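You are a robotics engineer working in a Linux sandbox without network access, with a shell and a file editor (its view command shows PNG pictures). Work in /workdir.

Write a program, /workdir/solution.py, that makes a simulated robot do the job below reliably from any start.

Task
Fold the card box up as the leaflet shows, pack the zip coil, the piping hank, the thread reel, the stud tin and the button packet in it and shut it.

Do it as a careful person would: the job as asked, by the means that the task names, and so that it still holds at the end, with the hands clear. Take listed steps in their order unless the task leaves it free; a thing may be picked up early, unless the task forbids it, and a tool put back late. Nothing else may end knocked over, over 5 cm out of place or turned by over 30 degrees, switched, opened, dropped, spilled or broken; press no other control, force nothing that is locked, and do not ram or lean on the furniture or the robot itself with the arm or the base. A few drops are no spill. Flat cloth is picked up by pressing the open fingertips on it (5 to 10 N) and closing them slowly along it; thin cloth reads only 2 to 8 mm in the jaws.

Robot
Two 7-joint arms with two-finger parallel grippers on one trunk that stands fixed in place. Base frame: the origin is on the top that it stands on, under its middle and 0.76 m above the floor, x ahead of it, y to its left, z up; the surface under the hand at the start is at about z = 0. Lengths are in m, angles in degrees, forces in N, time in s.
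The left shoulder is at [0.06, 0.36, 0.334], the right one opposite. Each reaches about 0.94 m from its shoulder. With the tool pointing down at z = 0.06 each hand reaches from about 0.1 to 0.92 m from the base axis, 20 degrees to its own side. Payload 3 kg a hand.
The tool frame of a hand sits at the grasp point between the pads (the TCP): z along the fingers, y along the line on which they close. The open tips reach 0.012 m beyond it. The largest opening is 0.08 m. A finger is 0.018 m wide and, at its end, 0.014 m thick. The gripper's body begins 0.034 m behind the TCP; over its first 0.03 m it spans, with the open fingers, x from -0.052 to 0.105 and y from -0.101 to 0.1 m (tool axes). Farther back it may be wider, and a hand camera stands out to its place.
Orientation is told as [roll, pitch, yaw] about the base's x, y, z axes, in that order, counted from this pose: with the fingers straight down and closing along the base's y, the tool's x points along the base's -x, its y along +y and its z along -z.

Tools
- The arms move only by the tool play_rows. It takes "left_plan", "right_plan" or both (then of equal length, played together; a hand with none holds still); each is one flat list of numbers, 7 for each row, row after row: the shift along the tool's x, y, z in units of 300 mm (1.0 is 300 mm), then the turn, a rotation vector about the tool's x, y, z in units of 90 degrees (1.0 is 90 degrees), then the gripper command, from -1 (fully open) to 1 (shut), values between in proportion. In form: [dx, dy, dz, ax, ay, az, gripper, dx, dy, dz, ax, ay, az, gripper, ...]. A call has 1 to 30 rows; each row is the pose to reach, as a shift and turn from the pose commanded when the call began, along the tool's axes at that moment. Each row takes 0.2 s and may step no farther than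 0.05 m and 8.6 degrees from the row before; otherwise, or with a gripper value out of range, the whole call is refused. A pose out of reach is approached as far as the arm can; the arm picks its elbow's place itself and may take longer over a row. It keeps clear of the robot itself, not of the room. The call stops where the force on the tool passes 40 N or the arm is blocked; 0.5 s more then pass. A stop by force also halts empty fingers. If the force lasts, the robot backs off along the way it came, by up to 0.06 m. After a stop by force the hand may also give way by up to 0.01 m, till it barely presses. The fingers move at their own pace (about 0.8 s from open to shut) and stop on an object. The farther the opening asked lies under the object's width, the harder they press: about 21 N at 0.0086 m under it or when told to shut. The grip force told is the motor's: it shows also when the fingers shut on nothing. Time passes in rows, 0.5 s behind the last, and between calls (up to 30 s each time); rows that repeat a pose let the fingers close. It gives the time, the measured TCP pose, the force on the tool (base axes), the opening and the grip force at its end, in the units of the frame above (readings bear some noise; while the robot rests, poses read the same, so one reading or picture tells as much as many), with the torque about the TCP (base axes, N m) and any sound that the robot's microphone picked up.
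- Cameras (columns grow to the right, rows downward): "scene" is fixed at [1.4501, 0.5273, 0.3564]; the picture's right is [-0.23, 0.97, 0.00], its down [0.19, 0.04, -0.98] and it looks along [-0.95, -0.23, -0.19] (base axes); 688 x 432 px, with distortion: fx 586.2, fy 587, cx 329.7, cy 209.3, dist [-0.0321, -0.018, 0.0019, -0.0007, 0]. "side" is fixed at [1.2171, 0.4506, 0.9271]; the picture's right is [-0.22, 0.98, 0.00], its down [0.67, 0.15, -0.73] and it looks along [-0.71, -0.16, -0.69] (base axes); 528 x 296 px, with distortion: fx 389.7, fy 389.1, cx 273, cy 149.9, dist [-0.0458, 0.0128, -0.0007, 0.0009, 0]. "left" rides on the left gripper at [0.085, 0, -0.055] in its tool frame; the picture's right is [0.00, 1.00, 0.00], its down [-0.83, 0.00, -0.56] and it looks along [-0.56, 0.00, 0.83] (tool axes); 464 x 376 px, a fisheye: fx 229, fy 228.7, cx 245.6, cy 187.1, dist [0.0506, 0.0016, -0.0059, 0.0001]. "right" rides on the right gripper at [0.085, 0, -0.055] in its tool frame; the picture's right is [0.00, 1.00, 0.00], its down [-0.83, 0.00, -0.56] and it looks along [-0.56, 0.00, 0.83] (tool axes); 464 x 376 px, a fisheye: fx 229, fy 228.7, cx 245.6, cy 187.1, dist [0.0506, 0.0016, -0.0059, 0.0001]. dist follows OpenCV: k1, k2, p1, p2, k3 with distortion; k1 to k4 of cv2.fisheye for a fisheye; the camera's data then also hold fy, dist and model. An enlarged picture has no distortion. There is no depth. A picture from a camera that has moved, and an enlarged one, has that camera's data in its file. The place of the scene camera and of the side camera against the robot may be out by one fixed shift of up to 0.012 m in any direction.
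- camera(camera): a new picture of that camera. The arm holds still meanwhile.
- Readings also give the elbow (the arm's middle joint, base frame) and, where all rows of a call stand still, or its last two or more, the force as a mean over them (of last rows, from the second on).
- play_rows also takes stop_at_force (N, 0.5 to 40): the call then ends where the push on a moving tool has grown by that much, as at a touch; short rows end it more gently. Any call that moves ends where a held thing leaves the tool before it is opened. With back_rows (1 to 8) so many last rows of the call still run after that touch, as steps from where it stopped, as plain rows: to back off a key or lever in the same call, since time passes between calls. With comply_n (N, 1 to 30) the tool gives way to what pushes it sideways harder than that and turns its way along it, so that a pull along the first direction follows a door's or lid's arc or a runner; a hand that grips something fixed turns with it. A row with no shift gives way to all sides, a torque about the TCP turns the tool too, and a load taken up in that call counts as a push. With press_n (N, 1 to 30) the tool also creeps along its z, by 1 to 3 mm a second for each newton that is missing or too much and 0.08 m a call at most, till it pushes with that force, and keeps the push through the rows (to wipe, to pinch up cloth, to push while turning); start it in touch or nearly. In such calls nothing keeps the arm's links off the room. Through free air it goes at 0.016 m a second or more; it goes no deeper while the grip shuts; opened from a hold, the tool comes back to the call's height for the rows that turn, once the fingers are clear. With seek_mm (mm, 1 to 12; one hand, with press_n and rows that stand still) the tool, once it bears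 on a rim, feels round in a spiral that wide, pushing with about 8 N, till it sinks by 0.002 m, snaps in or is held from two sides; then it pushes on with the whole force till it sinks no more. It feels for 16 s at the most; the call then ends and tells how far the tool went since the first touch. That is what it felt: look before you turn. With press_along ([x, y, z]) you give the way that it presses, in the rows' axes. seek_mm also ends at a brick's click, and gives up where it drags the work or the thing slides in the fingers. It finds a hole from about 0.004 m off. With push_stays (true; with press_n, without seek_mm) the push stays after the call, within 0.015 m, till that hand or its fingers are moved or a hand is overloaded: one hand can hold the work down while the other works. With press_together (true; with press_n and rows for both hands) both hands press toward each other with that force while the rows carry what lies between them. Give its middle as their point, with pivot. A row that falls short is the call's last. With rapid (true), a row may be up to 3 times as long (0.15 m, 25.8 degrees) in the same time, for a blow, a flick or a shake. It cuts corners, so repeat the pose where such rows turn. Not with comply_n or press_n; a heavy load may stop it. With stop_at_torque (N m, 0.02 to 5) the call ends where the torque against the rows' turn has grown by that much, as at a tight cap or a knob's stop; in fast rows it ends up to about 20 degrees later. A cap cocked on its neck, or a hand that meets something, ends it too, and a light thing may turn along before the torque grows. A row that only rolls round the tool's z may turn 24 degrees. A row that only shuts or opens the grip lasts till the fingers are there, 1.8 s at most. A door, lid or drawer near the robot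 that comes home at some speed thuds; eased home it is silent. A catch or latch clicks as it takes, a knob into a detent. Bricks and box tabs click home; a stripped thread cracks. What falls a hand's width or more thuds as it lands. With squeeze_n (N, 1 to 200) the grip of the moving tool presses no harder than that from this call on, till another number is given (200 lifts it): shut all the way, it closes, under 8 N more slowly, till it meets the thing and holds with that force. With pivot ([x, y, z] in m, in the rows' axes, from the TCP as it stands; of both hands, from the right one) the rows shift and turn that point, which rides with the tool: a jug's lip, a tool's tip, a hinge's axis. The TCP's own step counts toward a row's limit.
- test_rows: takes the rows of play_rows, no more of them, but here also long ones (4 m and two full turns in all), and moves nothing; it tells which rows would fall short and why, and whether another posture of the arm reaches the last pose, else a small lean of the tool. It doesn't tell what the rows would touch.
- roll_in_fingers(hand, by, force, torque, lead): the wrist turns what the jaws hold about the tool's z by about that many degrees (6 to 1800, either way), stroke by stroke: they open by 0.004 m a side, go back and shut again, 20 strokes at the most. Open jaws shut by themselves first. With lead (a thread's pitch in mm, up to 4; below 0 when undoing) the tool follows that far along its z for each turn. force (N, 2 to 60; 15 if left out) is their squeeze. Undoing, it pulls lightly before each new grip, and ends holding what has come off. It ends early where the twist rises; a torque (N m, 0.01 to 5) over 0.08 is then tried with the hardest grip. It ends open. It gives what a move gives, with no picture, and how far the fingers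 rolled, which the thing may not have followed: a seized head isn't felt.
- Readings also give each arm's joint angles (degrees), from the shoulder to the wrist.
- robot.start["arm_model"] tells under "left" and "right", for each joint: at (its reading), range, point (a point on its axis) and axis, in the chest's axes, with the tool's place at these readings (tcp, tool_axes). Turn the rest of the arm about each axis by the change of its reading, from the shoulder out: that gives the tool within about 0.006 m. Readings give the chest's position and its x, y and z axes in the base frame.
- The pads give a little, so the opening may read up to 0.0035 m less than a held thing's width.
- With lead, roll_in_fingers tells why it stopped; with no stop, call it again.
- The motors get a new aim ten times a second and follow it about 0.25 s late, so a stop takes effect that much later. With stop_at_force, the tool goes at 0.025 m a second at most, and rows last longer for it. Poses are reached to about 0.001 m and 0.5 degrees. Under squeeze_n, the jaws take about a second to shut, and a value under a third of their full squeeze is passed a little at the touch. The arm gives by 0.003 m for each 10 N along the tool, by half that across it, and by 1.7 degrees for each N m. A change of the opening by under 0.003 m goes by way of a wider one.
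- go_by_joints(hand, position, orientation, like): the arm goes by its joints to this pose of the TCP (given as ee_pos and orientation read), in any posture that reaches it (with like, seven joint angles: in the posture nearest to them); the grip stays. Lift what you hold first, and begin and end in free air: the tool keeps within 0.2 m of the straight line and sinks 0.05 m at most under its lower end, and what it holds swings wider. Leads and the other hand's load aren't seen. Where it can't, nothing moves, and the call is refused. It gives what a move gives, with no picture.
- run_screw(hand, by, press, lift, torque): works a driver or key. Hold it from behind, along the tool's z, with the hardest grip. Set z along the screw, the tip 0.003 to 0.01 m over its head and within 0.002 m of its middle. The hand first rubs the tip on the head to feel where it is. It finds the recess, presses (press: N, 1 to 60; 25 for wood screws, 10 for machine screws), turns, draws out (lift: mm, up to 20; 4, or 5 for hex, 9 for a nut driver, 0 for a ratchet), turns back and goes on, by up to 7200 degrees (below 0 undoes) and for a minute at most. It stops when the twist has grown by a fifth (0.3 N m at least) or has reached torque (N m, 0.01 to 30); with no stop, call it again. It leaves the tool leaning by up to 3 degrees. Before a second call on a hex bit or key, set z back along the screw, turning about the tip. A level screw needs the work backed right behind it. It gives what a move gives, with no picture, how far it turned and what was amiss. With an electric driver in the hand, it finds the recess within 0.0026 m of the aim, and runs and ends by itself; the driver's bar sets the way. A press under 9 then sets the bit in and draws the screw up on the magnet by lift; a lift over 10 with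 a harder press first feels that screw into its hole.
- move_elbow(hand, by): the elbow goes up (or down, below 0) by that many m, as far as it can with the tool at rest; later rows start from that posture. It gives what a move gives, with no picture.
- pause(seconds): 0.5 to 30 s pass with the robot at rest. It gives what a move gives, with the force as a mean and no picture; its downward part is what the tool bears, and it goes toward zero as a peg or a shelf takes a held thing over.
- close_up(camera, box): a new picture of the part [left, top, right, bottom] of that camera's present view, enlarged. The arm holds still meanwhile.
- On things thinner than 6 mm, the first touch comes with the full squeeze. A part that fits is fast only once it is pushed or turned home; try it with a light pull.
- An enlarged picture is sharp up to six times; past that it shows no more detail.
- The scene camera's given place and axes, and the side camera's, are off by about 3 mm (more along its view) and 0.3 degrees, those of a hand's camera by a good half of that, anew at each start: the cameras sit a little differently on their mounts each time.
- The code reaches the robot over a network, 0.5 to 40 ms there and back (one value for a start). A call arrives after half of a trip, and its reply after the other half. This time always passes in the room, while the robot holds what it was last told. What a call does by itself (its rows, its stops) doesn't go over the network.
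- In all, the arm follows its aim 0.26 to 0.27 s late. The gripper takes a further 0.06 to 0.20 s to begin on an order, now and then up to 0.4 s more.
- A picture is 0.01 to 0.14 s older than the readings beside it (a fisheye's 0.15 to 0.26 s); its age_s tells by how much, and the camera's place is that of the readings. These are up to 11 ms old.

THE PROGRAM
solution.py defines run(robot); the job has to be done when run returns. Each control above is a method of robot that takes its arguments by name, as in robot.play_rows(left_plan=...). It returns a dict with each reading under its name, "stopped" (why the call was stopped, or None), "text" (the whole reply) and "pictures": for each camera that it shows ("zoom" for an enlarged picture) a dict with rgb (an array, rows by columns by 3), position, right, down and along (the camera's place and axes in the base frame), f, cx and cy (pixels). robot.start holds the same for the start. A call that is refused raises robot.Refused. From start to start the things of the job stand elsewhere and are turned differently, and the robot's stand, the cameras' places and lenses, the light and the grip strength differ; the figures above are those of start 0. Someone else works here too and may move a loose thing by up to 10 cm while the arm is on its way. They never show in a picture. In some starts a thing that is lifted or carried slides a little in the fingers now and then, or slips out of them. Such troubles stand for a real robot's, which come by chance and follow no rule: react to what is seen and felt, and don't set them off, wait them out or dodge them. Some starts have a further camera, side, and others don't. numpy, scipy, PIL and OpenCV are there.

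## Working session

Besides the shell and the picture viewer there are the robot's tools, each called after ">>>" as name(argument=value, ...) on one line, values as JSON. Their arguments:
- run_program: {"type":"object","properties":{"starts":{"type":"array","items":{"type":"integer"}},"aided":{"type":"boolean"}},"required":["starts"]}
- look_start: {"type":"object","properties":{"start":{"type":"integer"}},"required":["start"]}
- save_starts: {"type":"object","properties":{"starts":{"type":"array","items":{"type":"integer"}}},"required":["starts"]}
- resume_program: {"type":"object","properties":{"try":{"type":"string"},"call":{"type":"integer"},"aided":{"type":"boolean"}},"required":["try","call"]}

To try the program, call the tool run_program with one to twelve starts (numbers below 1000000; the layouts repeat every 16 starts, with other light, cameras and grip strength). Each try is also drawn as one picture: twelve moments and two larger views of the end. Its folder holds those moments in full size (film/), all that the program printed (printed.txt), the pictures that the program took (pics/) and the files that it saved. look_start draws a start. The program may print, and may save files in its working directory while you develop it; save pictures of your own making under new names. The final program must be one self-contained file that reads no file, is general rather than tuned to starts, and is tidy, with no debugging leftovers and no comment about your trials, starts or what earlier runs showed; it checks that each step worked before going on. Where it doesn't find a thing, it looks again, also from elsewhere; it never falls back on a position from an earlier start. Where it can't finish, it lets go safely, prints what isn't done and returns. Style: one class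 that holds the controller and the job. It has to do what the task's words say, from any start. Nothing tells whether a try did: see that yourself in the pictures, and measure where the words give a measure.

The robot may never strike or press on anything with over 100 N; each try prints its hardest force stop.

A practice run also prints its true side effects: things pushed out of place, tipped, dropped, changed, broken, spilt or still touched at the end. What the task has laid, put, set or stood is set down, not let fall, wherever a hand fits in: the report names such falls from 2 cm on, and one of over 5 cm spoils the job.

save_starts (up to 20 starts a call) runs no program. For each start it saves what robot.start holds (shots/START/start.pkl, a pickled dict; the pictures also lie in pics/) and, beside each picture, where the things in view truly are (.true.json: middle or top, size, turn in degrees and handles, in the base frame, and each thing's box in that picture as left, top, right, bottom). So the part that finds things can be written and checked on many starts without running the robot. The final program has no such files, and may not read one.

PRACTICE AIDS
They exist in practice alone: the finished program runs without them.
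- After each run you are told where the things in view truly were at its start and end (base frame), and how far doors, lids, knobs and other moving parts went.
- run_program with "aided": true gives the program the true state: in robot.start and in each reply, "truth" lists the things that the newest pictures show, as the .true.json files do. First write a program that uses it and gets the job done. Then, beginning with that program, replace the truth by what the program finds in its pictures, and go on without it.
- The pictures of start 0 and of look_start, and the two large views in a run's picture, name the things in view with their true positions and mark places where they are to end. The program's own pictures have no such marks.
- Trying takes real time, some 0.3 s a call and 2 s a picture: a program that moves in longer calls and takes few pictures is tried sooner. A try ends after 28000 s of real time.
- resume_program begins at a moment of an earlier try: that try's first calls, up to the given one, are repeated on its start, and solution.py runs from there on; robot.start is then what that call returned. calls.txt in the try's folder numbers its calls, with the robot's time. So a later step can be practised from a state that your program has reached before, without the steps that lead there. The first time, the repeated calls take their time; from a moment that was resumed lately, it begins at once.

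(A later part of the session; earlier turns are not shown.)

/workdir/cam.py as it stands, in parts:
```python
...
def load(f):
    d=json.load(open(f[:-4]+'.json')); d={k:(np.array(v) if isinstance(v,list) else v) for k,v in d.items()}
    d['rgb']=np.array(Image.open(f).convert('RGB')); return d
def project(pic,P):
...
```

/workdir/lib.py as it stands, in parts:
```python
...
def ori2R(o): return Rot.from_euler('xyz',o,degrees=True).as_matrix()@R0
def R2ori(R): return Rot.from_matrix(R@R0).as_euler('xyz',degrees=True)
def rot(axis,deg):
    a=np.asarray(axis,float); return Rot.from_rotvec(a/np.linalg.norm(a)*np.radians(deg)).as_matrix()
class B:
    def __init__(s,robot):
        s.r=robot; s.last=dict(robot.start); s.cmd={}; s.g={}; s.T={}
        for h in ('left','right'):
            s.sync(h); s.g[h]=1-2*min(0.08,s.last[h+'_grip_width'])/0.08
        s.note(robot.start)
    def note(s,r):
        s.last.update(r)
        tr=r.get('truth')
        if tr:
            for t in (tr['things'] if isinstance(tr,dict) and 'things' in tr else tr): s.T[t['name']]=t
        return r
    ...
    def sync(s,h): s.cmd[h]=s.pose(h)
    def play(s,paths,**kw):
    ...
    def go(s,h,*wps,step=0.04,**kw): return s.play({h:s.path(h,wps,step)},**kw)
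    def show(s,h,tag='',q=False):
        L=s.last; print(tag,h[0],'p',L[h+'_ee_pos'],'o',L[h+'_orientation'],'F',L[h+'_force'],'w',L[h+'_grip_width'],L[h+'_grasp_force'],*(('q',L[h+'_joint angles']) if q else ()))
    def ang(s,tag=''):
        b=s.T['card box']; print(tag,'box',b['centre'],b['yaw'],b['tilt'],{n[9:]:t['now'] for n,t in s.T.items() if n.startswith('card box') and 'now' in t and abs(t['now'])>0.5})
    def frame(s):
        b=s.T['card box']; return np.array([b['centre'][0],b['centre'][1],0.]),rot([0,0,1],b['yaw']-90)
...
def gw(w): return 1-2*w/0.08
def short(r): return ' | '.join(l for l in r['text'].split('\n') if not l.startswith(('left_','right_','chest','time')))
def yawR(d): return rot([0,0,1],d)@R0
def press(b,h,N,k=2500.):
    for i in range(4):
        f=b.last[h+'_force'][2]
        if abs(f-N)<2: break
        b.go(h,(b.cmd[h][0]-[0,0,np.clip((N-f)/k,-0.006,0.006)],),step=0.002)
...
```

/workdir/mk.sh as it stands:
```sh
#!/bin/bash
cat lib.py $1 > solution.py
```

View /workdir/w/o.png

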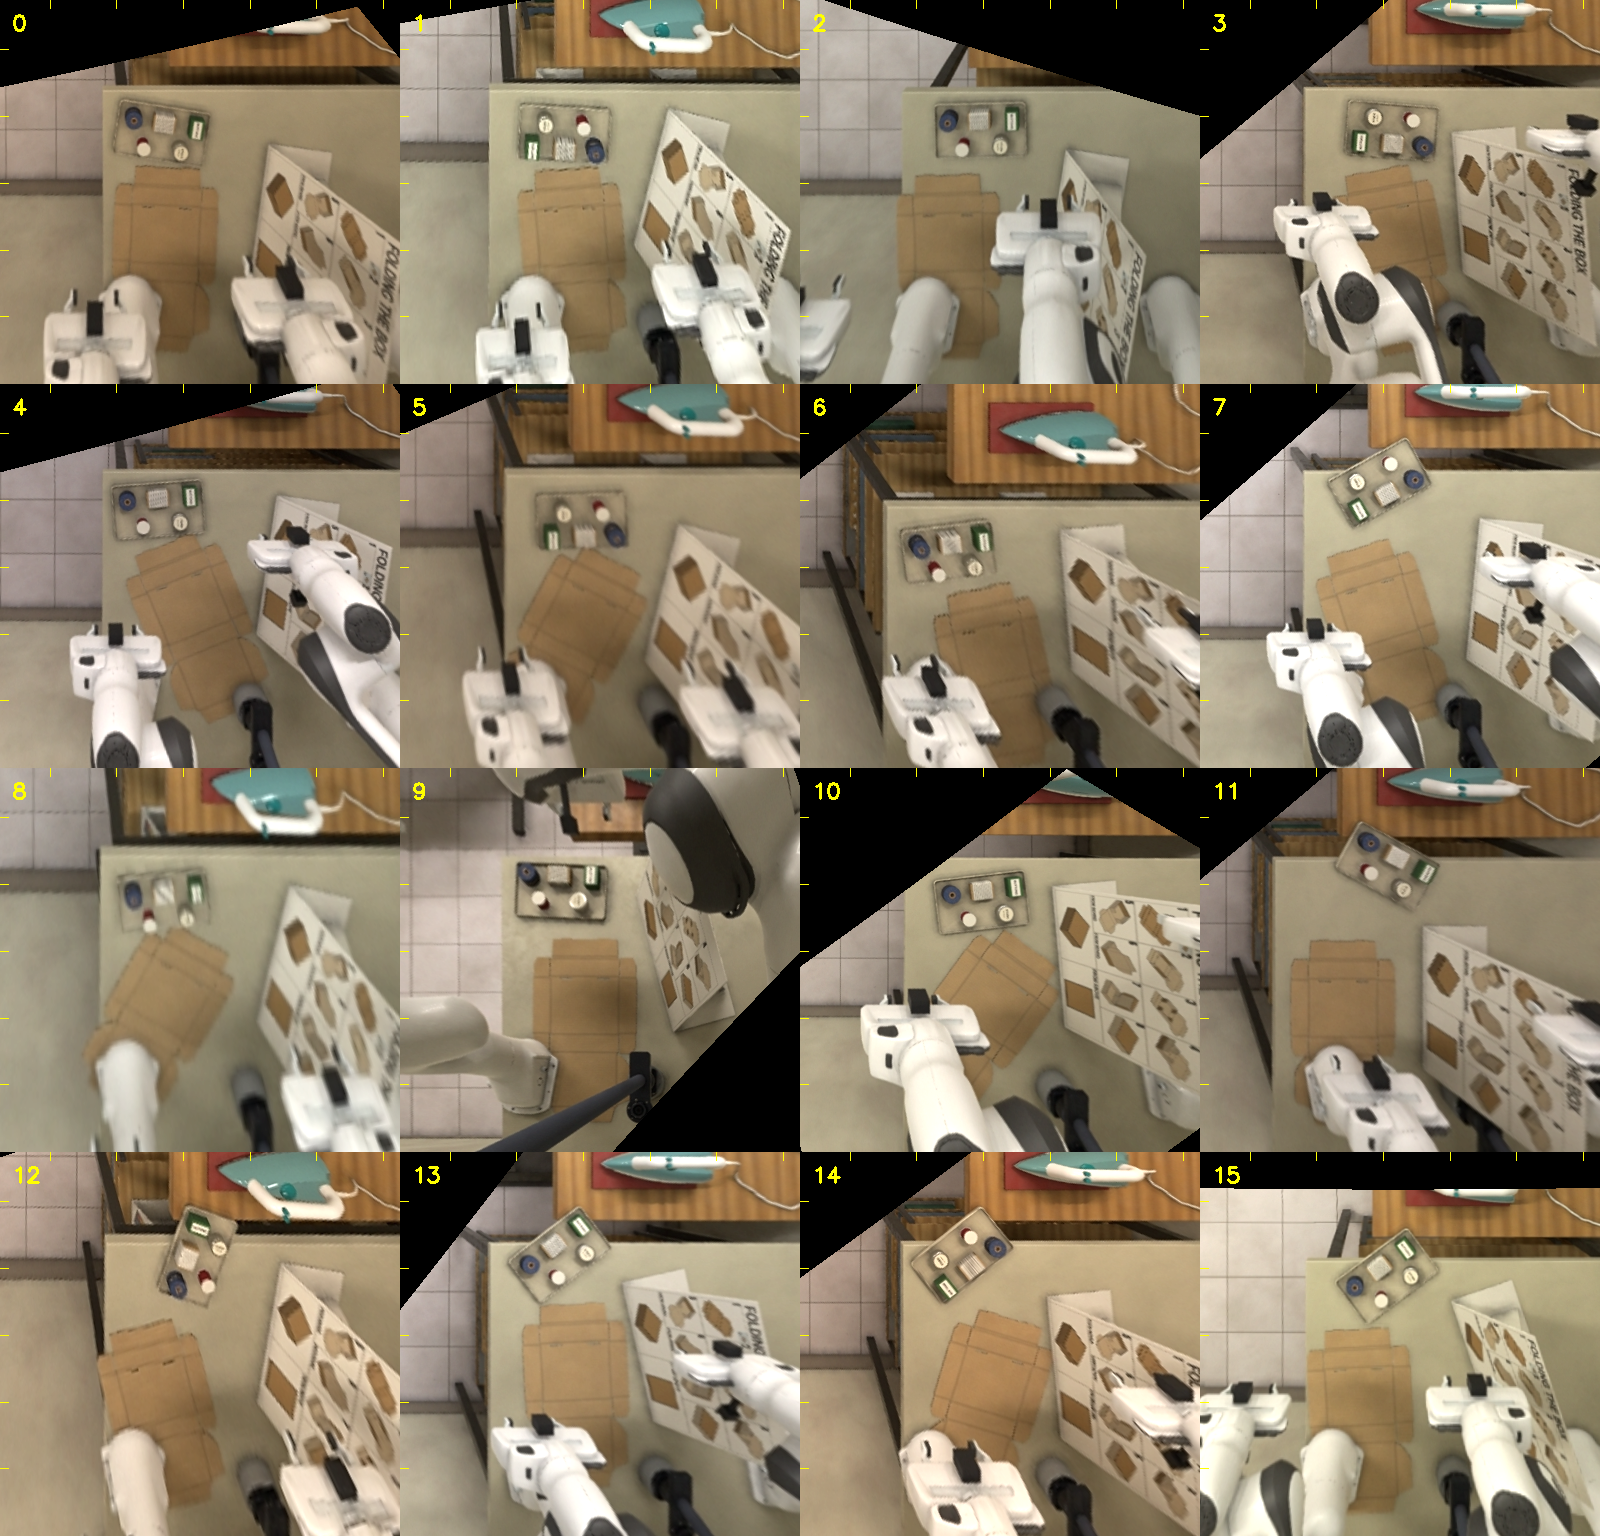

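```bash
cd /workdir && cat > kin.py <<'EOF'
import numpy as np
from scipy.spatial.transform import Rotation as Rot
# Franka modified DH
DA=[0,0,0,.0825,-.0825,0,.088]; DD=[.333,0,.316,0,.384,0,0]; AL=np.radians([0,-90,90,90,-90,90,90])
def frames(q,base):
    T=np.eye(4); T[:3,3]=base; out=[]
    for i in range(7):
        c,s,ca,sa=np.cos(q[i]),np.sin(q[i]),np.cos(AL[i]),np.sin(AL[i])
        T=T@np.array([[c,-s,0,DA[i]],[s*ca,c*ca,-sa,-sa*DD[i]],[s*sa,c*sa,ca,ca*DD[i]],[0,0,0,1]]); out.append(T)
    return out
if __name__=='__main__':
    import pickle
    np.set_printoptions(precision=4,suppress=True)
    for i in (0,3,7):
      s=pickle.load(open(f'shots/{i}/start.pkl','rb'))
      for h,sg in (('left',-1),('right',1)):
        a=np.array(s[h+'_joint angles']); q=np.radians([sg*a[0],a[1],sg*a[2],-a[3],sg*a[4],180-a[5],sg*a[6]])
        for s5 in (1,-1):
            q2=q.copy(); q2[4]*=s5
            T=frames(q2,[0.06,-sg*0.36,0.001]); print(h,s5,T[6][:3,3]+T[6][:3,2]*0.207-s[h+'_ee_pos'],T[3][:3,3]-s[h+'_elbow'],T[6][:3,0],T[6][:3,2],s[h+'_orientation'])
      print(s['chest position'],s['chest axes'])
EOF
python3 kin.py
```

```text
left 1 [ 0.0004 -0.0002  0.0001] [-0.0016  0.0013  0.0004] [1.     0.0006 0.0013] [ 0.0013 -0.0004 -1.    ] [0.0, 0.0, 0.0]
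left -1 [-0.0032  0.0113  0.0006] [-0.0016  0.0013  0.0004] [ 0.997  -0.071  -0.0312] [-0.0251  0.0846 -0.9961] [0.0, 0.0, 0.0]
right 1 [ 0.0003 -0.0002  0.0004] [-0.0013 -0.0026  0.0008] [1.     0.0002 0.0001] [ 0.0001  0.0009 -1.    ] [0.0, 0.0, 0.0]
right -1 [-0.0036  0.0034  0.0005] [-0.0013 -0.0026  0.0008] [ 0.9994 -0.0218 -0.0265] [-0.026   0.0249 -0.9994] [0.0, 0.0, 0.0]
[-0.0, -0.0, 0.3341] [[1.0, 0.0004, 0.0], [-0.0004, 1.0, 0.0], [0.0, 0.0, 1.0]]
left 1 [ 0.0002 -0.0003  0.0004] [ 0.0023 -0.0022 -0.0032] [ 1.     -0.0013  0.0015] [ 0.0015  0.001  -1.    ] [0.0, 0.0, 0.0]
left -1 [-0.0001  0.0008  0.0004] [ 0.0023 -0.0022 -0.0032] [ 1.     -0.008  -0.0007] [-0.0006  0.0088 -1.    ] [0.0, 0.0, 0.0]
right 1 [-0.0001 -0.0005  0.0007] [-0.0028  0.0002  0.0018] [ 1.     -0.0009  0.0004] [ 0.0004  0.0002 -1.    ] [0.0, 0.0, 0.0]
right -1 [-0.0063  0.0114  0.0012] [-0.0028  0.0002  0.0018] [ 0.9986 -0.0349 -0.0393] [-0.0368  0.0706 -0.9968] [0.0, 0.0, 0.0]
[0.0001, 0.0001, 0.334] [[1.0, 0.0, 0.0], [0.0, 1.0, 0.0], [0.0, 0.0, 1.0]]
left 1 [0.     0.0003 0.0001] [ 0.0004 -0.0009  0.001 ] [ 1.      0.0014 -0.    ] [-0.     -0.0001 -1.    ] [0.0, 0.0, 0.0]
left -1 [-0.0008  0.0027  0.0002] [ 0.0004 -0.0009  0.001 ] [ 0.9999 -0.0101 -0.0058] [-0.0056  0.0165 -0.9998] [0.0, 0.0, 0.0]
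right 1 [ 0.0001 -0.0002 -0.0005] [ 0.0003 -0.0011 -0.0029] [ 1.      0.0001 -0.001 ] [-0.001 -0.    -1.   ] [0.0, 0.0, 0.0]
right -1 [-0.0037  0.0047 -0.0003] [ 0.0003 -0.0011 -0.0029] [ 0.9994 -0.0222 -0.0256] [-0.0249  0.0312 -0.9992] [0.0, 0.0, 0.0]
[-0.0, -0.0, 0.334] [[1.0, 0.0004, 0.0], [-0.0004, 1.0, 0.0], [0.0, 0.0, 1.0]]
```

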